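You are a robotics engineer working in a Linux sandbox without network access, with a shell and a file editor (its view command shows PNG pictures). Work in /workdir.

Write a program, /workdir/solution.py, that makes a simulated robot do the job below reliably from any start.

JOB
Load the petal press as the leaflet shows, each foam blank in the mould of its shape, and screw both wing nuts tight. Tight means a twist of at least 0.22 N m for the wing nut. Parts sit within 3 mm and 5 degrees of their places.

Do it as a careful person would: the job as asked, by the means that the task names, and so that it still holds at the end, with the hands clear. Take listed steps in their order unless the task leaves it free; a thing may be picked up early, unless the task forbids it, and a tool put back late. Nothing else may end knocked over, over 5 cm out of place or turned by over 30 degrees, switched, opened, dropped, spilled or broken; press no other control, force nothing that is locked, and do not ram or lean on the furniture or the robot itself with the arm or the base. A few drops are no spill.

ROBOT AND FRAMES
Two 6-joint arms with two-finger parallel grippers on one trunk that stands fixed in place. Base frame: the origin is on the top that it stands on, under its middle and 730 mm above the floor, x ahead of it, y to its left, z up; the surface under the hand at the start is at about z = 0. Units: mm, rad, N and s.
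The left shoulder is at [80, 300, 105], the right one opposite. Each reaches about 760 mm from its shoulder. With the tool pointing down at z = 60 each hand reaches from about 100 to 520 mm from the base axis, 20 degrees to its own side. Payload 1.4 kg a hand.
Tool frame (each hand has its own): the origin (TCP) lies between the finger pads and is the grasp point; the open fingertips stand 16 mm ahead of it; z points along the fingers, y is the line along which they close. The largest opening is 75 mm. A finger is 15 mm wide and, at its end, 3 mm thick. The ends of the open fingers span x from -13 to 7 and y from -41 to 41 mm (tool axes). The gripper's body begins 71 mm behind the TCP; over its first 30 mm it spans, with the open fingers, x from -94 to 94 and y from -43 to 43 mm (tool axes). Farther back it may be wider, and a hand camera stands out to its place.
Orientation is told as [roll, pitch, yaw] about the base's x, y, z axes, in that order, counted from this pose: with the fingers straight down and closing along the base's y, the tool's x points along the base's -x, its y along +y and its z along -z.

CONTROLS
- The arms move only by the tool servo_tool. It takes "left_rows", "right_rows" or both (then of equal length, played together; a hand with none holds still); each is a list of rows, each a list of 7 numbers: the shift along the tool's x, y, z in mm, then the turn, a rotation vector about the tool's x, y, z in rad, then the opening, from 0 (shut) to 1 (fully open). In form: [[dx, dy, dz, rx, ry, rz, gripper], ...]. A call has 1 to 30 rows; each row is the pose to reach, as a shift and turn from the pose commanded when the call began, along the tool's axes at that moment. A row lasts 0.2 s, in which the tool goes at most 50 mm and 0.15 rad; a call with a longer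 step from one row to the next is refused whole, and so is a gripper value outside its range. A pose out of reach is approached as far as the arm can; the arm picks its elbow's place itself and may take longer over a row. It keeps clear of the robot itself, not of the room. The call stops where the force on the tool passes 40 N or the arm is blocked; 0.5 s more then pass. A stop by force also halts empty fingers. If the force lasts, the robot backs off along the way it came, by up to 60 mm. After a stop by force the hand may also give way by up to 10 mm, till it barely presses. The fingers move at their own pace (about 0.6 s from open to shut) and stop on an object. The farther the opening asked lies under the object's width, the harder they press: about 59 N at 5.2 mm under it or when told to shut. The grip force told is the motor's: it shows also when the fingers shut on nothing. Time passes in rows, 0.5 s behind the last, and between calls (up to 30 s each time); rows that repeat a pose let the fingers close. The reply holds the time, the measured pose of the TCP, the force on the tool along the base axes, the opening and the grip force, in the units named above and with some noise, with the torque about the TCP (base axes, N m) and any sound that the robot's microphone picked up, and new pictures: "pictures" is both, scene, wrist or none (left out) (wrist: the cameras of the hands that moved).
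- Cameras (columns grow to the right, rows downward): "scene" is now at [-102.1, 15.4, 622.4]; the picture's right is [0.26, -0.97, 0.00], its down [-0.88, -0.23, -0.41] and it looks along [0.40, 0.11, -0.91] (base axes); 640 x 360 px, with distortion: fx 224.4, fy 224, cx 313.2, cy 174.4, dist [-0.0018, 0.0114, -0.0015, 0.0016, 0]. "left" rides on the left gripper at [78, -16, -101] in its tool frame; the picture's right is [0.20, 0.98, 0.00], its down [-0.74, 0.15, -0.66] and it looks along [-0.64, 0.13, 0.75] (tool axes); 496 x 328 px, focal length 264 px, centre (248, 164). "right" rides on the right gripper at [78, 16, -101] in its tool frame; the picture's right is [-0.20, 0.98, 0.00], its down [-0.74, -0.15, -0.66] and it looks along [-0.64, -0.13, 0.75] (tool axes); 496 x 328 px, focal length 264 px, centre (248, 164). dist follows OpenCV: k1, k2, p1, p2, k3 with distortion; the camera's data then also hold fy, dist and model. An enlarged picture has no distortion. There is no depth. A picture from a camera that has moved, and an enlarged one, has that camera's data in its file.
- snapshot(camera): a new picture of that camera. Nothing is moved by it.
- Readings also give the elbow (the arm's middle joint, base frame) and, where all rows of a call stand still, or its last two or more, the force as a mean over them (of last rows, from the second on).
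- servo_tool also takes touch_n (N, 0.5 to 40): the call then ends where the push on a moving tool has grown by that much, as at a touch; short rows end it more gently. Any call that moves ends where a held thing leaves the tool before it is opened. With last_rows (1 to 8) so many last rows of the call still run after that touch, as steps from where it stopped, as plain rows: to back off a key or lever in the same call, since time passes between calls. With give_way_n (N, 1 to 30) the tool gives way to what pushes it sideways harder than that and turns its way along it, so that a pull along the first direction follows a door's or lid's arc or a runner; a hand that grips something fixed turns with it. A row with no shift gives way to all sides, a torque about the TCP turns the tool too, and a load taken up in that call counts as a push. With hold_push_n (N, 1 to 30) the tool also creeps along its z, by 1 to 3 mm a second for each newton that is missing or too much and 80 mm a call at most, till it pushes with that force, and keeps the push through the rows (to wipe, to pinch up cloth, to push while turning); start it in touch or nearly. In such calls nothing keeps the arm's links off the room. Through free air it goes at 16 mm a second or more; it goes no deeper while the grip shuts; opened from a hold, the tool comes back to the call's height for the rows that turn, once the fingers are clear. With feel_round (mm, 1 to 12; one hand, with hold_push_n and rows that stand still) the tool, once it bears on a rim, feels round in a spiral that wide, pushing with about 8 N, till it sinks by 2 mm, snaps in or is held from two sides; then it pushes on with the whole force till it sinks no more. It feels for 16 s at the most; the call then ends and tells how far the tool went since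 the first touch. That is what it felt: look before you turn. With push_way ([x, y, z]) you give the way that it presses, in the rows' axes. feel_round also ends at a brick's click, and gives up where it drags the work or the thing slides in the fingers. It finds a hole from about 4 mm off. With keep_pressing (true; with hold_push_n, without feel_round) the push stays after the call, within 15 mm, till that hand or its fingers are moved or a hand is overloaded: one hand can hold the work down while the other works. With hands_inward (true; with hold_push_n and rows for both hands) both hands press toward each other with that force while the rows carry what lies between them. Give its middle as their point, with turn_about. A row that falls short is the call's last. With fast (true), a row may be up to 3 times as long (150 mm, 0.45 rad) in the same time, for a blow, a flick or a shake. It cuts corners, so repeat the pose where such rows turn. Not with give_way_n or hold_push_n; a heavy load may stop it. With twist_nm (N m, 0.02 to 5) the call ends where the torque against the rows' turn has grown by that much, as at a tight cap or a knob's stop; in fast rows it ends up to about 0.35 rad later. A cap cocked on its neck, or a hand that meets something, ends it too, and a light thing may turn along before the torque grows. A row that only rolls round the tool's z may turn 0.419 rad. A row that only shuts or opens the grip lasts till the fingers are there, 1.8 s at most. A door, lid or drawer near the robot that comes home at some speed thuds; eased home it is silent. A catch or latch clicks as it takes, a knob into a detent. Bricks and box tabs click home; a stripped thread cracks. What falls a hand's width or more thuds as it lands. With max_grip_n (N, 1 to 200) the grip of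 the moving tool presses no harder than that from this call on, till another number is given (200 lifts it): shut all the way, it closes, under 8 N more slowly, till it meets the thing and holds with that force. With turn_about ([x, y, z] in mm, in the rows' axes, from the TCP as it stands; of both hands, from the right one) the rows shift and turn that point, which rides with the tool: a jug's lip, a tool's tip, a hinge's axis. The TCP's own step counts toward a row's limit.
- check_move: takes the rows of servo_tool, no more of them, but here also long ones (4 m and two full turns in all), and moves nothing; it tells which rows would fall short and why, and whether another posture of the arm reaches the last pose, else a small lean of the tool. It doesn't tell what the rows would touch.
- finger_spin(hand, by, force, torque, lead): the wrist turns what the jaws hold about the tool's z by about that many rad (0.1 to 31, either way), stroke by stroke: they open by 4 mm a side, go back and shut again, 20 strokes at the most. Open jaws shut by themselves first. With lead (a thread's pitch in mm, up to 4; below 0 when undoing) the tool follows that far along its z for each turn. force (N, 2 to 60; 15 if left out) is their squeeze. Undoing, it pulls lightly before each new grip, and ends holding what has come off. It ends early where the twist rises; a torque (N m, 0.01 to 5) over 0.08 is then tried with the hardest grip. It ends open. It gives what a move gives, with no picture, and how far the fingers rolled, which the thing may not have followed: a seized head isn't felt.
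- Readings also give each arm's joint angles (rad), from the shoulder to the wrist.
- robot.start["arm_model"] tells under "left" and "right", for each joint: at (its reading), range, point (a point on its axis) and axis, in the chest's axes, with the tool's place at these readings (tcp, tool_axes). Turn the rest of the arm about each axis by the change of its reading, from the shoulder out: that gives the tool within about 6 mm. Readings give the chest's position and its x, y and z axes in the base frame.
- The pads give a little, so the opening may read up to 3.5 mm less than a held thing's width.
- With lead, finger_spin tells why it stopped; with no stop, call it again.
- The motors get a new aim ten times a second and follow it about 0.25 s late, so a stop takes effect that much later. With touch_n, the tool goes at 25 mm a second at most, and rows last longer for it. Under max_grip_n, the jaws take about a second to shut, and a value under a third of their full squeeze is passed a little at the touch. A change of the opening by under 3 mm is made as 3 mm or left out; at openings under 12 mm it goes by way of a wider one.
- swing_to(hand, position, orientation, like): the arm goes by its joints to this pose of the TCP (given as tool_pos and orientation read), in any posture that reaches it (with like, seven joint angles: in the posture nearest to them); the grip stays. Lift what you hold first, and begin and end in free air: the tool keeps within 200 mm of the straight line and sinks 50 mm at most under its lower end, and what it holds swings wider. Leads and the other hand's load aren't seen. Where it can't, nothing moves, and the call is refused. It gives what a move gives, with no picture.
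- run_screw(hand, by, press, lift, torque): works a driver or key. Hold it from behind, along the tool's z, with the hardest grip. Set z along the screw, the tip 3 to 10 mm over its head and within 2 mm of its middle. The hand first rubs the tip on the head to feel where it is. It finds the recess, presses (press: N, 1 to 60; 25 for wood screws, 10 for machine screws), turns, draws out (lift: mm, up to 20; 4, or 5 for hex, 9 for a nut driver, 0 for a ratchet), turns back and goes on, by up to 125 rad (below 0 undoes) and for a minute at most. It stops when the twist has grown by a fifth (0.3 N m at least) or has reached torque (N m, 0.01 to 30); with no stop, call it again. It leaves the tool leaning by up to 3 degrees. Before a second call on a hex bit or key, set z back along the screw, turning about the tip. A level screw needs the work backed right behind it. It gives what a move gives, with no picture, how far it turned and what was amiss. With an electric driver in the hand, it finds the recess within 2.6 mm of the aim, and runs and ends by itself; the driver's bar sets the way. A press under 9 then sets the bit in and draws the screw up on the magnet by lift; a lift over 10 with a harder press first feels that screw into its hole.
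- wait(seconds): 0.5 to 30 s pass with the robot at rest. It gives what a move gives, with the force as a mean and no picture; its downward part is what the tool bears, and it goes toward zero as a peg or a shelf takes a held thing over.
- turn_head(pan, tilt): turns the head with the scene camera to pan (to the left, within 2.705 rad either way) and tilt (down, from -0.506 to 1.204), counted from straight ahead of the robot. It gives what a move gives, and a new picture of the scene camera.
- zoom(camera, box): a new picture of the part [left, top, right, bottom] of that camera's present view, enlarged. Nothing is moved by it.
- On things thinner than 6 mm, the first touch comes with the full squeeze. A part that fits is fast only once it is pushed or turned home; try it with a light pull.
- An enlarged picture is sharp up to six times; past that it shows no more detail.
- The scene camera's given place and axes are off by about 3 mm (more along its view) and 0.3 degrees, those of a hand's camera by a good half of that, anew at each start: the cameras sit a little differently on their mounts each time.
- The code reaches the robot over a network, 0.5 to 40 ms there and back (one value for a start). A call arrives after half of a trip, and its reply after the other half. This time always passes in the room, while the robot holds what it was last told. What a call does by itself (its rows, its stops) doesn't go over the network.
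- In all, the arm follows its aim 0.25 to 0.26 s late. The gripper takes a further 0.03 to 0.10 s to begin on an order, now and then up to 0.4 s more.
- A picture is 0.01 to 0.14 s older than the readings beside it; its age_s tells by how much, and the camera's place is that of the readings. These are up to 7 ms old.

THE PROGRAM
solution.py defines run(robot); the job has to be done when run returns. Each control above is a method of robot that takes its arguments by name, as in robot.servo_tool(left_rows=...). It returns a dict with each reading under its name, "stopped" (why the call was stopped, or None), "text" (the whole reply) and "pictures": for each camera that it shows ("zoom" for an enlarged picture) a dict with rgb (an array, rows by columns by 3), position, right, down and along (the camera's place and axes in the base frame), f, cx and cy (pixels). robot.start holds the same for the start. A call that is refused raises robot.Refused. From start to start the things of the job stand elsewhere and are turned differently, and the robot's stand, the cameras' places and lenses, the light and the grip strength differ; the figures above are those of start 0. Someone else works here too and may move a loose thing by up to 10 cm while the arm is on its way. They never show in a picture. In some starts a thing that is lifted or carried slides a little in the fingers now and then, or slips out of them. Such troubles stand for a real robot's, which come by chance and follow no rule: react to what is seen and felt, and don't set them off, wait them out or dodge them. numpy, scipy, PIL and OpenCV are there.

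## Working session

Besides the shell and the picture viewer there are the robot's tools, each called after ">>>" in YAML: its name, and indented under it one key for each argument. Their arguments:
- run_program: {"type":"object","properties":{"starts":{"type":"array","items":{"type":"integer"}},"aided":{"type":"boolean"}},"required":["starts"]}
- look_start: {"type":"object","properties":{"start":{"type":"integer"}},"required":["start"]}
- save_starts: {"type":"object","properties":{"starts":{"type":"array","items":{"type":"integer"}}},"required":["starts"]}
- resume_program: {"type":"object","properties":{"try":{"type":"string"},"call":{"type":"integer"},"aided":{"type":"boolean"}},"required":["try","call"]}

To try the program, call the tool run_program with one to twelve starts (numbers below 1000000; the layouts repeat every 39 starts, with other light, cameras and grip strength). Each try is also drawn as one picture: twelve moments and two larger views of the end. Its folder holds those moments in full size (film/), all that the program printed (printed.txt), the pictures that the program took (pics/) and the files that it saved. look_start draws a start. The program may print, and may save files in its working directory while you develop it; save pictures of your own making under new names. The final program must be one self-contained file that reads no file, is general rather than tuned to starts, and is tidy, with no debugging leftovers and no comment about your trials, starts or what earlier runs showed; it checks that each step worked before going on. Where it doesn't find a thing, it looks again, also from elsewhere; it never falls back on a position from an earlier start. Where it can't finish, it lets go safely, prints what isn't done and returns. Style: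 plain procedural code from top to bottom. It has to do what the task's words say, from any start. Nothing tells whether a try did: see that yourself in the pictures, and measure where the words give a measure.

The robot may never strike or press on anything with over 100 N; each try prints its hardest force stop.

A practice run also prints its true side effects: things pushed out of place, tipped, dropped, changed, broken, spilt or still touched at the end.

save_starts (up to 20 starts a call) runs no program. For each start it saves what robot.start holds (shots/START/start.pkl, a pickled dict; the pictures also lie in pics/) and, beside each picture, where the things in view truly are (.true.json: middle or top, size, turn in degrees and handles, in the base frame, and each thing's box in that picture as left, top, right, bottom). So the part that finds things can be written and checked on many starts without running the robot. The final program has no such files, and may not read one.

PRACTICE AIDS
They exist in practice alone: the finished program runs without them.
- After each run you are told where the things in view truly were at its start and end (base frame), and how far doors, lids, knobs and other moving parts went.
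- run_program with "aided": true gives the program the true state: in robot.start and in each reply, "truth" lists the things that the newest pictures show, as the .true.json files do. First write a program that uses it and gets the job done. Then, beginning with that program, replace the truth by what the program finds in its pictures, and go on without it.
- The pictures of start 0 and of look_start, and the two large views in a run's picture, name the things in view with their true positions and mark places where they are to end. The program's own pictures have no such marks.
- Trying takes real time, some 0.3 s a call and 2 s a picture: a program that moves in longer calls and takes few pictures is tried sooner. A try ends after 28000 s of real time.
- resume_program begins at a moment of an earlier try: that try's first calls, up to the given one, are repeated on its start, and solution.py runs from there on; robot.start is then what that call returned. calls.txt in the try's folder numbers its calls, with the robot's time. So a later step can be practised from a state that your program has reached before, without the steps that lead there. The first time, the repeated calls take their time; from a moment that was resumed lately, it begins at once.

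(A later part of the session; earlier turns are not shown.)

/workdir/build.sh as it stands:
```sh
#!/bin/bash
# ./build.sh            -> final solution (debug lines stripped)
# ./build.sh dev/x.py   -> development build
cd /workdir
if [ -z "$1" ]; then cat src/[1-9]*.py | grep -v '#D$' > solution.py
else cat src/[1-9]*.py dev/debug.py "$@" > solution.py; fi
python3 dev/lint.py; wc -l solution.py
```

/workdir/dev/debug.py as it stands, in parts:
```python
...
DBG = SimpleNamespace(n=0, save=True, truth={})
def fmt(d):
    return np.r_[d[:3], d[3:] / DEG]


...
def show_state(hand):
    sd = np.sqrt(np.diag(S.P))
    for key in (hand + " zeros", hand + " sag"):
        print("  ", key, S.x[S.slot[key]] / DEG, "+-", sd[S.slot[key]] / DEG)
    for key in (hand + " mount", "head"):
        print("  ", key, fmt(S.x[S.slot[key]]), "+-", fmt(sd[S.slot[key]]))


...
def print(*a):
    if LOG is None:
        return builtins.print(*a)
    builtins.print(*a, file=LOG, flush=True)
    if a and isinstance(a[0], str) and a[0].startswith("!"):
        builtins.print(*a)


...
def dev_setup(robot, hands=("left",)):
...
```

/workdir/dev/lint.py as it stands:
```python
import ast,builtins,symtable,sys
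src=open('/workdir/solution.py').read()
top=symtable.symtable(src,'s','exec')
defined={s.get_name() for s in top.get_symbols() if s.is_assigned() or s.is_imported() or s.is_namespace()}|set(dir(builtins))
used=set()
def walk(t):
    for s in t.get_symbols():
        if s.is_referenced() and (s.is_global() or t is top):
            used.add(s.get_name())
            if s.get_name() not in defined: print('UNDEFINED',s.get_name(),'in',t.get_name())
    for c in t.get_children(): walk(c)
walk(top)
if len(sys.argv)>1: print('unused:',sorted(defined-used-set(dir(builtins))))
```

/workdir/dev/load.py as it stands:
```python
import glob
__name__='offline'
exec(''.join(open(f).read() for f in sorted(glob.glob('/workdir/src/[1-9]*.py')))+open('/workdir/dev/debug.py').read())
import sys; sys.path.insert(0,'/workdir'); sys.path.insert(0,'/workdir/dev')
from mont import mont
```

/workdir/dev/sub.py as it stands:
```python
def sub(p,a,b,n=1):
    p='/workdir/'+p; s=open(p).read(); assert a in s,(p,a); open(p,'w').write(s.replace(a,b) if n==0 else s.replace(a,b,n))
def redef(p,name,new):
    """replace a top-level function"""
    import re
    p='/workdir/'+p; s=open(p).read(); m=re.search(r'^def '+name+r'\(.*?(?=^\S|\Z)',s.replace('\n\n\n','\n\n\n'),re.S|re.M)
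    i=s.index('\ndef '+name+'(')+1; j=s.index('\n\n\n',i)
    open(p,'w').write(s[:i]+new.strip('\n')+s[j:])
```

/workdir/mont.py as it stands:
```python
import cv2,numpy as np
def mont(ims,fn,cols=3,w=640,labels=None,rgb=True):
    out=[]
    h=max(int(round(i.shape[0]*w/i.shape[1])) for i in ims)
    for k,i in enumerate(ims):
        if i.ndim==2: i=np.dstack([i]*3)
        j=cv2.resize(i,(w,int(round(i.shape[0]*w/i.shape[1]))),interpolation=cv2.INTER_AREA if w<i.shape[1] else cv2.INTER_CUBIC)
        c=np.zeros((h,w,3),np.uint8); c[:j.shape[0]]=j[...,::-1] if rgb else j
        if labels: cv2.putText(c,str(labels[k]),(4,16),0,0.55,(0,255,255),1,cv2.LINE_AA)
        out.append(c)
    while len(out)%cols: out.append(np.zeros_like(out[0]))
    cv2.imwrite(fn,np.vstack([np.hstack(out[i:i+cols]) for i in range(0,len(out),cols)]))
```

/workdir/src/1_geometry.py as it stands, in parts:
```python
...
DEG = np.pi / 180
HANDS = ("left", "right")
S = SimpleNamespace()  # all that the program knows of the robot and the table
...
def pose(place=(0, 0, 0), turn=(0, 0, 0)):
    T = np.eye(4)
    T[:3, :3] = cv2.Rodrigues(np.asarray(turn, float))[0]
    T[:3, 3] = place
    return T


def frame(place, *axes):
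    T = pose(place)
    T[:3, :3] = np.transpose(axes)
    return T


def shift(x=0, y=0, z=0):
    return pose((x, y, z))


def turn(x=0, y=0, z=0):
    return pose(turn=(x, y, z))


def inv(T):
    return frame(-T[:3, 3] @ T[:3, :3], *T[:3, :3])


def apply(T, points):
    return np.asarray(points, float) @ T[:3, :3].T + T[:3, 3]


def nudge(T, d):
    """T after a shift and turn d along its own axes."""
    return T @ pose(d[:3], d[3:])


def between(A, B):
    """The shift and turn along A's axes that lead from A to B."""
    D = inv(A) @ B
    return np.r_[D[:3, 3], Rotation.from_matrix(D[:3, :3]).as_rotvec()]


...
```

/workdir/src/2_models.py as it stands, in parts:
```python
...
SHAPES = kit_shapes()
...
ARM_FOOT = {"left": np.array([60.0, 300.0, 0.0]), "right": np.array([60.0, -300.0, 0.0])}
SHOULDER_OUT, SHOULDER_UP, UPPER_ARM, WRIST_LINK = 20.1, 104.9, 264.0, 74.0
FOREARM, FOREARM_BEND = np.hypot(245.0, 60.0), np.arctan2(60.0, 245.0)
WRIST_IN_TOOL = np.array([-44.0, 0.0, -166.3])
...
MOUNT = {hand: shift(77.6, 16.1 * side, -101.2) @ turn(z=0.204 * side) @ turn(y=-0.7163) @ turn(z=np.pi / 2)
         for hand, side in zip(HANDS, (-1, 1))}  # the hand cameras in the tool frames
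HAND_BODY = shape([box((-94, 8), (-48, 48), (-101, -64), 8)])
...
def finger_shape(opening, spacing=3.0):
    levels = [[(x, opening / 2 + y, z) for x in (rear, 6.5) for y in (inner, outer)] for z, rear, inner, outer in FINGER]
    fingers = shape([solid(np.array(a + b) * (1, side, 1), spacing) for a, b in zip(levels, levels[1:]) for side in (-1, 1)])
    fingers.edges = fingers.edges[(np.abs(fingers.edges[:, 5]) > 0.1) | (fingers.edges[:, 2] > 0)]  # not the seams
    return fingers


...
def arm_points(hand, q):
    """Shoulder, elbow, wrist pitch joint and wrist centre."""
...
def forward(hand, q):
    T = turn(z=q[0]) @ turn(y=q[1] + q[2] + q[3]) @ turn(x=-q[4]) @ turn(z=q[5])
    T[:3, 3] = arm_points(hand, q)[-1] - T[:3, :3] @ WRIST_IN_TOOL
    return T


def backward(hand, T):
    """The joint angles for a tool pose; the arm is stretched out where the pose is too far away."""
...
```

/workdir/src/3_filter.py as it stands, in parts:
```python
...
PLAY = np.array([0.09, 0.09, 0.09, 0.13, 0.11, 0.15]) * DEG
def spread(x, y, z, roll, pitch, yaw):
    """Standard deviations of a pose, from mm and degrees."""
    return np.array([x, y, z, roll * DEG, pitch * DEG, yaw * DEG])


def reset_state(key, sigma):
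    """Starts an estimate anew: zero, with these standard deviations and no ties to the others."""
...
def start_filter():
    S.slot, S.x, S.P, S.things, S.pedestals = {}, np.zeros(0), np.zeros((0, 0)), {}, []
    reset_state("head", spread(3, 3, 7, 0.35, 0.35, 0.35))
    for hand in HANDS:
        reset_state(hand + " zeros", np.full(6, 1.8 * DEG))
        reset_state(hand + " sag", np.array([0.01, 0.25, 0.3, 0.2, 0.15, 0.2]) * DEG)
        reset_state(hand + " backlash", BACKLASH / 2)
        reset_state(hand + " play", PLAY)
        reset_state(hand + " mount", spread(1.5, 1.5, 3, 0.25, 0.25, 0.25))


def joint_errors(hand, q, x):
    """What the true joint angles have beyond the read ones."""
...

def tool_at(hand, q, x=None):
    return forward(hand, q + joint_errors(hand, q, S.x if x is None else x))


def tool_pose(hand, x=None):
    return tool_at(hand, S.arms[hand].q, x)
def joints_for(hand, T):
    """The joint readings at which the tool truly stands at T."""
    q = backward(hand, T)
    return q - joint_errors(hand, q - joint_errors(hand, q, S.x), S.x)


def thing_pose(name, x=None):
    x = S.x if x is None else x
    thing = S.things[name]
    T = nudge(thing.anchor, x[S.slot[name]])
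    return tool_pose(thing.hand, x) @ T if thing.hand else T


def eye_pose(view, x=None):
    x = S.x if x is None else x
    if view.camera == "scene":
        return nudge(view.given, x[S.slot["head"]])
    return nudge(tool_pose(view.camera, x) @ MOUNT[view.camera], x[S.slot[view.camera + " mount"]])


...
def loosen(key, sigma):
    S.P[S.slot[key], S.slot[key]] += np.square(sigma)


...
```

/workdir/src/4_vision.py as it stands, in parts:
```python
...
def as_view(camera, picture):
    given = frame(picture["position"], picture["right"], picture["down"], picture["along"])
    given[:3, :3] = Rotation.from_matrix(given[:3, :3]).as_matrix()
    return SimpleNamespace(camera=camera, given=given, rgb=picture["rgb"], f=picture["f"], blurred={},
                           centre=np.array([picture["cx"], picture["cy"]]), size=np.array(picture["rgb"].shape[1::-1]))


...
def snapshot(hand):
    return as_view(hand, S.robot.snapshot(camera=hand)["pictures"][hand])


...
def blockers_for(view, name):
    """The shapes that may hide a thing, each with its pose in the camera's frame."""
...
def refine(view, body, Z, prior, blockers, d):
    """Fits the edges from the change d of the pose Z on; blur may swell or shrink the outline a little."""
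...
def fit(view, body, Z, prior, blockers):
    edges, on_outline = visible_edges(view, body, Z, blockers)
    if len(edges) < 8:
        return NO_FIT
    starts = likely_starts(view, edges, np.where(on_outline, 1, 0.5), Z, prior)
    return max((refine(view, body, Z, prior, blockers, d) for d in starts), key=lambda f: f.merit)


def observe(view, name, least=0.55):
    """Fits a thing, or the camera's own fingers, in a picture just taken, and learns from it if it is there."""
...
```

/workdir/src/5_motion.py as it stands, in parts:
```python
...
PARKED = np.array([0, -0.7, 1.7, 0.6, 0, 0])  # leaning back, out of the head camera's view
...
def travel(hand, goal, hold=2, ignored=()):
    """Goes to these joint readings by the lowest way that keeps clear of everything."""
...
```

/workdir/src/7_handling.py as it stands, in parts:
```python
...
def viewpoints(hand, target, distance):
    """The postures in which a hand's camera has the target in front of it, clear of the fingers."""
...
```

```bash
cd /workdir && cat runs/017_start6/pics/021_left.json; ls runs/017_start6/pics | grep left | grep json | tr '\n' ' '; grep -h "press base" -A8 shots/6/pics/*scene.true.json | head -20; cat > /tmp/q17.py <<'E'
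exec(open('/workdir/dev/load.py').read())
import json
for f in sorted(glob.glob('/workdir/runs/017_start6/pics/0*_left.json')):
    j=json.load(open(f))
    G=frame(j['position'],j['right'],j['down'],j['along'])
    print(f[-13:], backward('left',G@inv(MOUNT['left']))/DEG, j.get('age_s'))
E
python3 /tmp/q17.py
```

```text
000_left.json 022_left.json 025_left.json 029_left.json 033_left.json 037_left.json 041_left.json 044_left.json 050_left.json 054_left.json 061_left.json 063_left.json 069_left.json {"time_s": 0.0, "things": [{"name": "press base", "centre": [317.0, 214.0, 59.0], "size": [200.0, 100.0, 118.0], "yaw": 173.0, "tilt": 0, "foot_top_z": [0.0, 118.0], "box": [287, 113, 343, 179]}, {"name": "petal mould", "centre": [359.0, 550.0, 12.0], "size": [170.0, 56.0, 12.0], "yaw": -99.0, "tilt": 0, "foot_top_z": [6.0, 18.0], "box": [217, 97, 236, 117]}, {"name": "leaf blank", "centre": [375.0, 385.0, 16.0], "size": [89.0, 34.0, 3.0], "yaw": -90.0, "tilt": 0, "foot_top_z": [14.0, 17.0], "box": [269, 116, 291, 125]}, {"name": "mould cover", "centre": [506.0, -212.0, 12.0], "size": [170.0, 56.0, 12.0], "yaw": -96.0, "tilt": 0, "foot_top_z": [6.0, 18.0], "box": [428, 135, 486, 170]}, {"name": "petal mould", "centre": [544.0, 520.0, 11.0], "size": [170.0, 56.0, 12.0], "yaw": -3.0, "tilt": 4, "foot_top_z": [0.0, 23.0], "box": [282, 71, 287, 82]}, {"name": "lily blank", "centre": [480.0, 385.0, 16.0], "size": [81.0, 39.0, 3.0], "yaw": -90.0, "tilt": 0, "foot_top_z": [14.0, 17.0], "box": [283, 98, 302, 107]}, {"name": "mould cover", "centre": [364.0, -141.0, 12.0], "size": [170.0, 56.0, 12.0], "yaw": 105.0, "tilt": 0, "foot_top_z": [6.0, 18.0], "box": [398, 165, 456, 191]}, {"name": "petal mould", "centre": [205.0, 590.0, 11.0], "size": [170.0, 56.0, 12.0], "yaw": -146.0, "tilt":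 4, "foot_top_z": [0.0, 23.0], "box": [193, 115, 214, 159]}, {"name": "tulip blank", "centre": [270.0, 385.0, 16.0], "size": [65.0, 42.0, 3.0], "yaw": -90.0, "tilt": 0, "foot_top_z": [14.0, 17.0], "box": [263, 137, 273, 148]}, {"name": "mould cover", "centre": [198.0, -51.0, 11.0], "size": [170.0, 56.0, 12.0], "yaw": -159.0, "tilt": 3, "foot_top_z": [0.0, 22.0], "box": [371, 184, 396, 243]}, {"name": "clamp bar", "centre": [437.0, 99.0, 7.0], "size": [170.0, 48.0, 14.0], "yaw": -1.0, "tilt": 0, "foot_top_z": [0.0, 14.0], "box": [344, 117, 375, 158]}, {"name": "washer", "centre": [315.0, 35.0, 15.0], "size": [24.0, 24.0, 2.0], "yaw": 90.0, "tilt": 0, "foot_top_z": [14.0, 16.0], "box": [363, 165, 371, 172]}, {"name": "washer", "centre": [315.0, -27.0, 15.0], "size": [24.0, 24.0, 2.0], "yaw": 90.0, "tilt": 0, "foot_top_z": [14.0, 16.0], "box": [382, 173, 390, 179]}, {"name": "wing nut", "centre": [59.0, -96.0, 9.0], "size": [40.0, 17.0, 22.0], "yaw": -56.0, "tilt": 90, "foot_top_z": [0.0, 17.0], "box": [377, 260, 392, 271]}, {"name": "wing nut", "centre": [240.0, 72.0, 8.0], "size": [40.0, 17.0, 22.0], "yaw": 111.0, "tilt": 90, "foot_top_z": [-6.0, 22.0], "box": [341, 181, 354, 189]}, {"name": "parts board", "centre": [375.0, 485.0, 7.0], "size": [310.0, 320.0, 14.0], "yaw": -90.0, "tilt": 0, "foot_top_z": [0.0, 14.0], "box": [210, 89, 312, 162]}]}
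000_left.json [-0.65 25.06 75.62 79.63 -0.73 -0.95] 0.046
022_left.json [-21.77 -23.27 113.68  75.65   0.36  -3.29] 0.018
025_left.json [ -49.51   -7.61  105.55   79.45   24.34 -113.53] 0.029
029_left.json [ -2.44   3.47 101.16  80.68 -19.36  95.92] 0.024
033_left.json [ 18.75 -28.22 123.9   72.06 -33.74 -40.61] 0.036
037_left.json [-60.5  -30.97 127.87  74.99  34.25  34.49] 0.031
041_left.json [ 35.45  20.11  86.14  70.11   1.93 -44.26] 0.034
044_left.json [ 40.56  25.58  89.51  61.14   1.93 -38.94] 0.023
050_left.json [ 40.66  26.75  89.1   61.73   2.28 -38.78] 0.04
054_left.json [-22.    -1.42  98.74  79.47   1.23 -13.3 ] 0.027
061_left.json [-21.26  -1.33 100.8   77.42   2.9  -12.89] 0.042
063_left.json [-21.18   2.32 100.66  77.74   2.89 -12.8 ] 0.033
069_left.json [-20.41  -0.49 100.33  78.11   2.01 -11.89] 0.022cat: runs/017_start6/pics/021_left.json: No such file or directory
```

```bash
cd /workdir && cat > /tmp/q17.py <<'E'
exec(open('/workdir/dev/load.py').read())
import json
from PIL import Image
S.things={}; 
B=pose((317,214,0),(0,0,173*DEG))
mount=np.array([1.41,-1.69,-0.51,-0.14*DEG,-0.11*DEG,-0.18*DEG])
for n in ('022','025','029','033','037'):
    f=f'/workdir/runs/017_start6/pics/{n}_left.json'
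    j=json.load(open(f)); j['rgb']=np.array(Image.open(f[:-4]+'png').convert('RGB'))
    v=as_view('left',j)
    q=backward('left',v.given@inv(MOUNT['left']))
    qq=q+np.array([1.5,.3,-.5,2.7,-1.75,-.9])*DEG
    Z=inv(forward('left',qq)@MOUNT['left'])@B
    bl=[(finger_shape(75),inv(MOUNT['left'])),(HAND_BODY,inv(MOUNT['left']))]
    r=fit(v,SHAPES['base'],Z,np.diag(spread(8,8,8,2,2,2)**2),bl)
    r2=refine(v,SHAPES['base'],nudge(Z,r.d),np.diag(spread(8,8,8,2,2,2)**2),bl,np.zeros(6))
    Zt=nudge(nudge(Z,r.d),r2.d)
    C=B@inv(Zt)
    qt=backward('left',C@inv(nudge(MOUNT['left'],mount)))
    print(n,q/DEG,'err',(qt-q)/DEG,round(r2.quality,2),fmt(r.d), fmt(np.sqrt(np.diag(np.linalg.inv(r2.information)))))
E
python3 /tmp/q17.py; cat runs/017_start6/pics/022_left.json
```

```text
022 [-21.77 -23.27 113.68  75.65   0.37  -3.29] err [ 3.15  0.93  0.53  1.28 -2.33  1.29] 0.8 [ 2.62  3.26  6.66 -0.28  0.09  0.56] [0.54 0.15 0.8  0.17 0.23 0.1 ]
025 [ -49.51   -7.61  105.55   79.45   24.34 -113.53] err [ 2.24  1.27  0.54  1.06 -1.07  0.55] 0.86 [4.66 3.62 7.32 1.17 0.08 0.55] [0.21 0.55 0.59 0.3  0.17 0.2 ]
029 [ -2.44   3.47 101.16  80.68 -19.36  95.92] err [ 2.01  3.37 -2.74  3.2  -1.66  0.53] 0.81 [ 7.02  4.04  5.08 -0.3   0.92  0.72] [0.16 0.37 0.38 0.3  0.2  0.25]
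033 [ 18.75 -28.22 123.9   72.06 -33.74 -40.61] err [-0.36  2.77 -1.24  1.42 -1.26 -1.76] 0.83 [ 3.44 -3.74  4.54 -0.05  0.84  0.89] [0.37 0.15 0.83 0.15 0.18 0.1 ]
037 [-60.5  -30.96 127.87  74.99  34.25  34.49] err [ 5.06 -0.51  0.7   0.4  -2.18  4.27] 0.79 [5.11 8.18 4.   0.49 0.63 0.83] [0.45 0.26 0.68 0.18 0.17 0.12]
{"position": [123.9, 250.1, 241.5], "right": [0.124, 0.9907, -0.0563], "down": [0.5802, -0.0263, 0.8141], "along": [0.805, -0.1336, -0.5781], "f": 263.7, "cx": 248.0, "cy": 164.0, "age_s": 0.018}
```

```bash
cd /workdir && cat > /tmp/cal2.py <<'E'
exec(open('/workdir/dev/load.py').read())
from scipy.optimize import least_squares
def torques(q):
    T=forward('left',q); P=arm_points('left',q)
    ax=[np.array([0,0,1.])]+[np.array([-np.sin(q[0]),np.cos(q[0]),0])]*3+[-(turn(z=q[0])@turn(y=q[1:4].sum()))[:3,0],T[:3,2]]
    pts=[ARM_FOOT['left'],P[0],P[1],P[2],P[3],P[3]]
    ms=[(1.4,(P[0]+P[1])/2,1),(1.0,(P[1]+P[2])/2,2),(0.45,P[3],3),(0.35,P[3],4),(0.6,apply(T,(-44,0,-100)),5),(0.1,apply(T,(50,-10,-100)),5)]
    return np.array([sum(np.cross(p-pts[j],[0,0,-9.8*m])@ax[j] for m,p,k in ms if k>=j)/1000 for j in range(6)])
def fw(q,L):
    T=pose(ARM_FOOT['left']+L[0:3],(L[3]*DEG,L[4]*DEG,0))@turn(z=q[0])@shift(SHOULDER_OUT+L[5],L[6],SHOULDER_UP)@turn(y=q[1])@shift(z=UPPER_ARM+L[7])@turn(y=q[2]-FOREARM_BEND)@shift(z=FOREARM+L[8])@turn(y=q[3]+FOREARM_BEND)@shift(z=WRIST_LINK+L[9])@turn(x=-q[4])@turn(z=q[5])@pose(-WRIST_IN_TOOL)
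    return T
for s in (6,10,12,15):
    log,tb,mount=pickle.load(open(f'/workdir/runs/016_start{s}/out.pkl','rb'))
    for l in log: l['tau']=torques(l['q']); l['L']=np.linalg.cholesky(np.linalg.inv(np.linalg.inv(l['H'])+np.diag(spread(.2,.2,.2,.1,.1,.1)**2))).T
    print('start',s,len(log),fmt(mount),tb['centre'],tb['yaw'], np.abs(fw(log[0]['q'],np.zeros(10))-forward('left',log[0]['q'])).max())
    for use in ('ws','wsm','wsb','wsL','wsmbL','wsgmbL'):
        def res(p,show=False):
            z,m,b,w,sg,g,L=p[:6],p[6:12],p[12:18],p[18:24],p[24:30],p[30:36],p[36:46]
            B=pose((tb['centre'][0]+b[0],tb['centre'][1]+b[1],b[2]),(b[3]*DEG,b[4]*DEG,0))@turn(z=(tb['yaw']+b[5])*DEG); R=[];D=[]
            for l in log:
                q=l['q']; e=z+w*l['way']*('w' in use)+sg*l['tau']*('s' in use)+g*np.tanh(l['tau']/[1,1,1,.15,.1,.05])*('g' in use)
                Z=inv(nudge(fw(q+e*DEG,L*('L' in use))@MOUNT['left'],m*spread(1,1,1,1,1,1)))@B
                d=between(l['Z'],Z); R.append(l['L']@d); D.append(fmt(d))
            if show: return np.array(R),np.array(D)
            return np.r_[np.concatenate(R),z/2,(m-fmt(mount))/[.5,.5,.5,.2,.2,.2]/(10 if 'm' in use else 1),b/[.4,.4,.1,.02,.02,.4]/(30 if 'b' in use else 1),w/.5,sg/.5,g/.5,L/5]
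        r=least_squares(res,np.zeros(46),loss='soft_l1',f_scale=2); R,D=res(r.x,True); p=r.x
        print(' ',use or '-','chi',(R**2).sum(1).mean().round(1),'rms',D.std(0),'z',p[:6])
        print('        m',p[6:12],'b',p[12:18],'L',p[36:] if 'L' in use else '')
E
python3 /tmp/cal2.py | cut -c1-220
```

```text
start 6 26 [ 1.43 -1.67 -0.12  0.09 -0.1  -0.17] [317.0, 214.0, 59.0] 173.0 2.842170943040401e-14
  ws chi 28.5 rms [1.   0.64 1.01 0.55 0.25 0.16] z [ 1.5   0.36 -0.21  2.99 -1.79 -0.89]
        m [ 1.53 -3.88  1.56  0.08 -0.   -0.13] b [-8.74  0.14  0.13 -0.03  0.1   0.7 ] L 
  wsm chi 29.2 rms [0.94 0.62 0.92 0.56 0.26 0.16] z [ 1.62  0.67 -2.05  3.38 -1.78 -0.58]
        m [ 0.92 -5.46  3.23  0.09  0.2  -0.4 ] b [-7.06  0.13  0.09 -0.03  0.07  0.84] L 
  wsb chi 16.3 rms [0.76 0.6  1.08 0.41 0.3  0.14] z [ 0.82  0.46 -1.58  3.96 -2.   -1.33]
        m [ 1.74 -2.1  -0.86 -0.04 -0.05 -0.25] b [-13.27  -2.74   4.86  -0.38   0.81   0.5 ] L 
  wsL chi 13.4 rms [0.53 0.51 0.87 0.4  0.28 0.12] z [ 0.4   0.77 -0.51  3.2  -2.05 -1.45]
        m [ 1.74 -2.58 -0.23 -0.18 -0.02 -0.23] b [-0.05 -0.03  0.    0.    0.    0.2 ] L [10.61  5.5  -7.58  0.6  -0.28 -1.62  0.44  5.01  1.8   1.36]
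  wsmbL chi 13.1 rms [0.5  0.5  0.87 0.4  0.28 0.11] z [ 0.77  0.95 -0.23  3.11 -2.05 -0.91]
        m [ 0.79 -4.84  1.71 -0.24  0.33 -0.63] b [-7.11 -3.94  1.57  0.09  0.27  0.57] L [ 1.19  0.68 -4.65  0.62 -0.09 -0.09  0.34  6.77  2.43  0.03]
  wsgmbL chi 11.7 rms [0.48 0.4  0.82 0.38 0.28 0.11] z [ 0.75  0.56 -0.41  3.03 -2.03 -0.94]
        m [ 0.73 -3.58  0.4  -0.16  0.27 -0.7 ] b [-8.16 -3.55  1.22  0.06  0.21  0.64] L [ 1.35  0.61 -3.51  0.7  -0.11 -1.25  0.62  4.43  2.43  0.83]
start 10 26 [ 0.67 -0.45 -2.82 -0.07  0.11  0.14] [273.0, 203.0, 59.0] 25.0 2.842170943040401e-14
  ws chi 14.8 rms [0.56 0.56 0.96 0.35 0.37 0.08] z [ 0.67 -0.75 -0.02 -2.34 -0.94 -1.11]
        m [ 0.22 -0.53 -3.61 -0.    0.16  0.43] b [ 5.76 -0.44  0.05 -0.01  0.05  0.1 ] L 
  wsm chi 15.1 rms [0.56 0.55 0.97 0.35 0.38 0.09] z [ 0.64 -0.86  0.52 -2.48 -0.96 -0.74]
        m [-0.8  -0.01 -4.28  0.    0.43  0.16] b [ 5.17 -0.43  0.06 -0.01  0.06  0.07] L 
  wsb chi 10.2 rms [0.55 0.49 0.91 0.3  0.24 0.08] z [ 0.08  0.18 -1.74 -1.86 -0.96 -1.17]
        m [ 0.67 -0.68 -3.68  0.03  0.16  0.19] b [ 3.56 -2.29 -0.71  0.04  1.03 -0.28] L 
  wsL chi 9.4 rms [0.57 0.46 0.87 0.3  0.23 0.08] z [ 0.39 -0.44 -1.12 -1.88 -0.86 -1.06]
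        m [ 0.76 -0.8  -3.76  0.04  0.15  0.15] b [ 0.02 -0.01  0.    0.    0.   -0.03] L [-3.71  1.03 -1.99 -0.19 -1.14  3.55 -0.75  0.48 -0.82  0.48]
  wsmbL chi 9.5 rms [0.62 0.45 0.89 0.3  0.23 0.08] z [ 0.08 -0.56 -1.33 -1.66 -0.85 -0.65]
        m [-0.04  0.99 -6.04  0.01  0.38 -0.11] b [ 1.33 -1.28  0.79  0.06  0.13 -0.39] L [-0.23  0.22 -2.23 -0.12 -0.91  2.58 -0.93 -1.66 -1.55  0.1 ]
  wsgmbL chi 9.0 rms [0.54 0.45 0.89 0.31 0.24 0.09] z [ 0.08 -0.96 -0.38 -1.88 -0.86 -0.61]
        m [-0.   -0.02 -4.68  0.02  0.37 -0.09] b [ 2.76 -1.94  0.52  0.04  0.09 -0.44] L [-0.48  0.34 -1.46 -0.1  -0.85  4.16 -0.83  0.23 -0.7   0.41]
start 12 26 [ 1.94 -0.15 -1.91 -0.42 -0.15  0.03] [394.0, 256.0, 59.0] 163.0 5.684341886080802e-14
  ws chi 11.7 rms [0.6  0.43 0.76 0.32 0.22 0.12] z [ 0.55 -1.05  2.15 -4.27 -1.75  2.25]
        m [ 1.76  0.39 -2.38 -0.04 -0.08  0.21] b [14.73 -0.17  0.05 -0.02  0.03  0.44] L 
  wsm chi 12.0 rms [0.61 0.45 0.77 0.31 0.22 0.12] z [ 0.53 -1.2   3.48 -4.57 -1.76  1.46]
        m [ 3.38  1.47 -3.33 -0.04 -0.59  0.82] b [13.75 -0.17  0.06 -0.02  0.03  0.41] L 
  wsb chi 8.4 rms [0.57 0.44 0.67 0.26 0.21 0.12] z [ 0.21 -0.2  -1.96 -2.74 -1.82  2.  ]
        m [ 1.85  0.21 -2.16 -0.09 -0.1   0.14] b [15.31 -3.04  4.92 -0.3   0.36  0.35] L 
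  wsL chi 7.6 rms [0.53 0.46 0.67 0.25 0.21 0.11] z [ 0.02 -0.34 -1.55 -2.89 -1.73  2.09]
        m [ 1.88 -0.08 -1.95 -0.09 -0.09  0.13] b [ 0.05 -0.03  0.    0.    0.    0.12] L [-15.41   4.52  -4.71   0.18  -0.39   2.97  -0.94   2.27  -2.87   3.16]
  wsmbL chi 7.6 rms [0.53 0.46 0.67 0.25 0.21 0.11] z [ 0.21 -0.32 -1.61 -2.89 -1.73  1.36]
        m [ 3.43  0.14 -1.86 -0.08 -0.57  0.7 ] b [13.53 -2.91  0.91  0.03  0.22  0.3 ] L [-2.09  0.5  -2.57  0.2  -0.17  2.81 -0.96  2.12 -2.74  2.99]
  wsgmbL chi 6.5 rms [0.47 0.44 0.72 0.25 0.2  0.11] z [ 0.21 -0.37 -2.02 -2.87 -1.72  1.33]
        m [ 3.4  -1.43  0.02 -0.11 -0.54  0.7 ] b [16.01 -3.13  0.88  0.03  0.22  0.34] L [-2.38  0.54 -2.48  0.2  -0.16  3.96 -0.83  3.47 -1.48  2.35]
start 15 26 [ 0.06 -0.28 -1.49 -0.14 -0.4   0.04] [315.0, 201.0, 59.0] 40.0 2.842170943040401e-14
  ws chi 35.2 rms [1.11 0.63 1.36 0.35 0.42 0.29] z [-0.04 -0.67 -2.1  -5.01 -0.02 -0.16]
        m [ 0.04 -0.24 -1.94  0.13 -0.22  0.21] b [19.32 -0.28 -0.03 -0.02  0.01 -0.12] L 
  wsm chi 35.4 rms [1.11 0.63 1.38 0.35 0.43 0.29] z [-0.06 -0.74 -1.73 -5.07 -0.03 -0.1 ]
        m [-0.12  0.1  -2.26  0.15 -0.18  0.19] b [18.92 -0.27 -0.02 -0.02  0.01 -0.16] L 
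  wsb chi 33.9 rms [1.02 0.64 1.28 0.38 0.38 0.26] z [-0.41 -0.3  -1.25 -5.41 -0.03 -0.68]
        m [ 0.42 -0.32 -0.92  0.29 -0.24  0.  ] b [18.22 -2.34 -4.27 -0.41  0.7   0.01] L 
  wsL chi 31.8 rms [0.88 0.66 1.2  0.35 0.38 0.27] z [-0.51  0.52 -1.68 -5.31 -0.14 -0.82]
        m [ 0.43 -0.45 -0.33  0.32 -0.22  0.01] b [ 0.06 -0.02  0.    0.    0.    0.  ] L [-17.65   2.72  -3.14   0.55  -0.78  -1.26   0.66  -1.19  -0.91  -5.3 ]
  wsmbL chi 30.0 rms [0.77 0.64 1.17 0.34 0.39 0.27] z [-0.35  0.5  -1.3  -5.47 -0.14 -0.55]
        m [-0.17 -3.82  3.92  0.34 -0.   -0.25] b [19.65 -3.11  0.65  0.04  0.13  0.21] L [-2.74  0.54 -1.83  0.62 -0.64  0.61  0.86  2.2   1.75 -7.57]
  wsgmbL chi 27.3 rms [0.75 0.63 1.16 0.34 0.4  0.26] z [-0.34 -0.23 -0.37 -5.7  -0.1  -0.5 ]
        m [-0.21 -3.73  3.64  0.32 -0.05 -0.21] b [20.95 -3.43 -0.2  -0.02 -0.03  0.19] L [-2.85  0.59  0.55  0.63 -0.46  1.51  0.81  3.4   1.45 -2.85]
```

```bash
cd /workdir && python3 - <<'E'
import sys; sys.path.insert(0,'dev')
from sub import *
sub('src/3_filter.py','''        reset_state(hand + " sag",''','''        reset_state(hand + " foot", (12, 8, 6))
        reset_state(hand + " sag",''')
redef('src/3_filter.py','tool_at','''
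def tool_at(hand, q, x=None):
    x = S.x if x is None else x
    return pose(x[S.slot[hand + " foot"]]) @ forward(hand, q + joint_errors(hand, q, x))
''')
sub('src/3_filter.py','''    q = backward(hand, T)
    return q -''','''    q = backward(hand, pose(-S.x[S.slot[hand + " foot"]]) @ T)
    return q -''')
sub('dev/debug.py','''    for key in (hand + " mount", "head"):''','''    print("   foot", S.x[S.slot[hand + " foot"]], "+-", sd[S.slot[hand + " foot"]])
    for key in (hand + " mount", "head"):''')
E
cat > dev/e6.py <<'E'


def run(robot):
    dev_setup(robot)
    DBG.save = False
    rng = np.random.default_rng(0); log = []
    for hand, names in (("left", ["base", "blue mould", "base", "teal mould", "bar", "orange mould", "base", "teal cover", "blue mould", "bar"]),
                        ("right", ["bar", "orange cover", "teal cover", "blue cover", "base", "orange cover", "bar"])):
        arm = S.arms[hand]
        for name in names:
            if name not in S.things: continue
            centre = apply(thing_pose(name), (0, 0, 35 if name == "base" else 6))
            P = [q for d in (170, 230, 300) for q in viewpoints(hand, centre, d)]
            for k in range(4 if P else 0):
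                q = P[rng.integers(len(P))]
                travel(hand, q, hold=3)
                view = snapshot(hand)
                if k < 1: observe(view, "fingers")
                loosen(hand + " play", PLAY)
                ok = observe(view, name, 0.62)
                Z = inv(eye_pose(view)) @ thing_pose(name)
                f = refine(view, SHAPES[name], Z, np.diag(spread(5, 5, 5, 2, 2, 2) ** 2), blockers_for(view, name), np.zeros(6))
                if ok and f.quality > 0.66:
                    log.append(dict(hand=hand, name=name, q=arm.q, way=arm.slack, aim=arm.aim, Z=nudge(Z, f.d), H=f.information, quality=f.quality,
                                    joints=S.reply[hand + "_joint angles"], T=thing_pose(name)))
        show_state(hand)
        travel(hand, PARKED)
    pickle.dump((log, DBG.named, {h: S.x[S.slot[h + " mount"]] for h in HANDS}, {k: v for k, v in robot.start.items() if k != "pictures"}), open("out.pkl", "wb"))
E
./build.sh dev/e6.py
```

```text
1174 solution.py
```

>>> run_program:
  starts: [6,12,15]
  aided: true

```text
start 6: the program ran to its end; ended at 340 s after 182 calls; force stops 0; side effects: none; picture: runs/018_start6/film.png
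truly, at the start (base frame, mm): press base middle [317.0, 214.0, 59.0], turned 173.0 degrees; petal mould middle [359.0, 550.0, 12.0], turned -99.0 degrees; leaf blank middle [375.0, 385.0, 16.0], turned -90.0 degrees; mould cover middle [506.0, -212.0, 12.0], turned -96.0 degrees; petal mould middle [544.0, 520.0, 11.0], turned -3.0 degrees; lily blank middle [480.0, 385.0, 16.0], turned -90.0 degrees; mould cover middle [364.0, -141.0, 12.0], turned 105.0 degrees; petal mould middle [205.0, 590.0, 11.0], turned -146.0 degrees; tulip blank middle [270.0, 385.0, 16.0], turned -90.0 degrees; mould cover middle [198.0, -51.0, 11.0], turned -159.0 degrees; clamp bar middle [437.0, 99.0, 7.0], turned -1.0 degrees; washer middle [315.0, 35.0, 15.0], turned 90.0 degrees; washer middle [315.0, -27.0, 15.0], turned 90.0 degrees; wing nut middle [59.0, -96.0, 9.0], turned -56.0 degrees; wing nut middle [240.0, 72.0, 8.0], turned 111.0 degrees; parts board middle [375.0, 485.0, 7.0], turned -90.0 degrees
truly, at the end (base frame, mm): press base middle [317.0, 214.0, 59.0], turned 173.0 degrees; petal mould middle [333.0, 536.0, 12.0], turned -101.0 degrees; leaf blank middle [375.0, 385.0, 16.0], turned -90.0 degrees; mould cover middle [506.0, -212.0, 12.0], turned -96.0 degrees; petal mould middle [544.0, 520.0, 11.0], turned -3.0 degrees; lily blank middle [480.0, 385.0, 16.0], turned -90.0 degrees; mould cover middle [364.0, -141.0, 12.0], turned 105.0 degrees; petal mould middle [205.0, 590.0, 11.0], turned -146.0 degrees; tulip blank middle [270.0, 385.0, 16.0], turned -90.0 degrees; mould cover middle [198.0, -51.0, 11.0], turned -159.0 degrees; clamp bar middle [437.0, 99.0, 7.0], turned -1.0 degrees; washer middle [315.0, 35.0, 15.0], turned 90.0 degrees; washer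 middle [315.0, -27.0, 15.0], turned 90.0 degrees; wing nut middle [59.0, -96.0, 9.0], turned -56.0 degrees; wing nut middle [240.0, 72.0, 8.0], turned 111.0 degrees

start 12: the program ran to its end; ended at 344 s after 179 calls; force stops 0; side effects: none; picture: runs/018_start12/film.png
truly, at the start (base frame, mm): press base middle [394.0, 256.0, 59.0], turned 163.0 degrees; petal mould middle [373.0, 596.0, 12.0], turned -90.0 degrees; leaf blank middle [374.0, 434.0, 16.0], turned -90.0 degrees; mould cover middle [456.0, -116.0, 12.0], turned 85.0 degrees; petal mould middle [532.0, 566.0, 12.0], turned -42.0 degrees; lily blank middle [479.0, 435.0, 16.0], turned -90.0 degrees; mould cover middle [375.0, -107.0, 12.0], turned -90.0 degrees; petal mould middle [201.0, 619.0, 11.0], turned -31.0 degrees; tulip blank middle [269.0, 434.0, 16.0], turned -90.0 degrees; mould cover middle [237.0, -134.0, 12.0], turned -62.0 degrees; clamp bar middle [440.0, 55.0, 13.0], turned 0.0 degrees; washer middle [315.0, 85.0, 15.0], turned 90.0 degrees; washer middle [315.0, 23.0, 15.0], turned 90.0 degrees; wing nut middle [226.0, -3.0, 15.0], turned -127.0 degrees; wing nut middle [149.0, 76.0, 9.0], turned -180.0 degrees; parts board middle [373.0, 534.0, 7.0], turned -90.0 degrees
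truly, at the end (base frame, mm): press base middle [394.0, 256.0, 59.0], turned 163.0 degrees; petal mould middle [373.0, 596.0, 12.0], turned -90.0 degrees; leaf blank middle [374.0, 434.0, 16.0], turned -90.0 degrees; mould cover middle [456.0, -116.0, 12.0], turned 85.0 degrees; petal mould middle [532.0, 566.0, 12.0], turned -42.0 degrees; lily blank middle [479.0, 435.0, 16.0], turned -90.0 degrees; mould cover middle [372.0, -77.0, 12.0], turned -90.0 degrees; petal mould middle [201.0, 619.0, 11.0], turned -31.0 degrees; tulip blank middle [269.0, 434.0, 16.0], turned -90.0 degrees; mould cover middle [237.0, -134.0, 12.0], turned -62.0 degrees; clamp bar middle [440.0, 55.0, 13.0], turned 0.0 degrees; washer middle [315.0, 85.0, 15.0], turned 90.0 degrees; washer middle [315.0, 23.0, 15.0], turned 90.0 degrees; wing nut middle [224.0, -6.0, 14.0], turned -127.0 degrees; wing nut middle [149.0, 76.0, 9.0], turned -180.0 degrees

start 15: the program ran to its end; ended at 313 s after 177 calls; force stops 0; side effects: none; picture: runs/018_start15/film.png
truly, at the start (base frame, mm): press base middle [315.0, 201.0, 59.0], turned 40.0 degrees; petal mould middle [352.0, 637.0, 12.0], turned 172.0 degrees; leaf blank middle [375.0, 385.0, 16.0], turned -90.0 degrees; mould cover middle [489.0, -217.0, 12.0], turned -119.0 degrees; petal mould middle [541.0, 528.0, 12.0], turned 178.0 degrees; lily blank middle [480.0, 385.0, 16.0], turned -90.0 degrees; mould cover middle [375.0, -157.0, 12.0], turned -90.0 degrees; petal mould middle [109.0, 491.0, 6.0], turned 116.0 degrees; tulip blank middle [270.0, 385.0, 16.0], turned -90.0 degrees; mould cover middle [199.0, -197.0, 11.0], turned 170.0 degrees; clamp bar middle [492.0, -24.0, 13.0], turned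 84.0 degrees; washer middle [315.0, 35.0, 15.0], turned 90.0 degrees; washer middle [315.0, -27.0, 15.0], turned 90.0 degrees; wing nut middle [171.0, 35.0, 9.0], turned 53.0 degrees; wing nut middle [253.0, -81.0, 15.0], turned 172.0 degrees; parts board middle [375.0, 485.0, 7.0], turned -90.0 degrees
truly, at the end (base frame, mm): press base middle [315.0, 201.0, 59.0], turned 40.0 degrees; petal mould middle [352.0, 637.0, 12.0], turned 172.0 degrees; leaf blank middle [375.0, 385.0, 16.0], turned -90.0 degrees; mould cover middle [489.0, -217.0, 12.0], turned -119.0 degrees; petal mould middle [541.0, 528.0, 12.0], turned 178.0 degrees; lily blank middle [480.0, 385.0, 16.0], turned -90.0 degrees; mould cover middle [375.0, -157.0, 12.0], turned -90.0 degrees; petal mould middle [109.0, 491.0, 6.0], turned 116.0 degrees; tulip blank middle [270.0, 385.0, 16.0], turned -90.0 degrees; mould cover middle [199.0, -197.0, 11.0], turned 170.0 degrees; clamp bar middle [492.0, -24.0, 13.0], turned 84.0 degrees; washer middle [315.0, 35.0, 15.0], turned 90.0 degrees; washer middle [315.0, -27.0, 15.0], turned 90.0 degrees; wing nut middle [171.0, 35.0, 9.0], turned 53.0 degrees; wing nut middle [253.0, -81.0, 15.0], turned 172.0 degrees
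```

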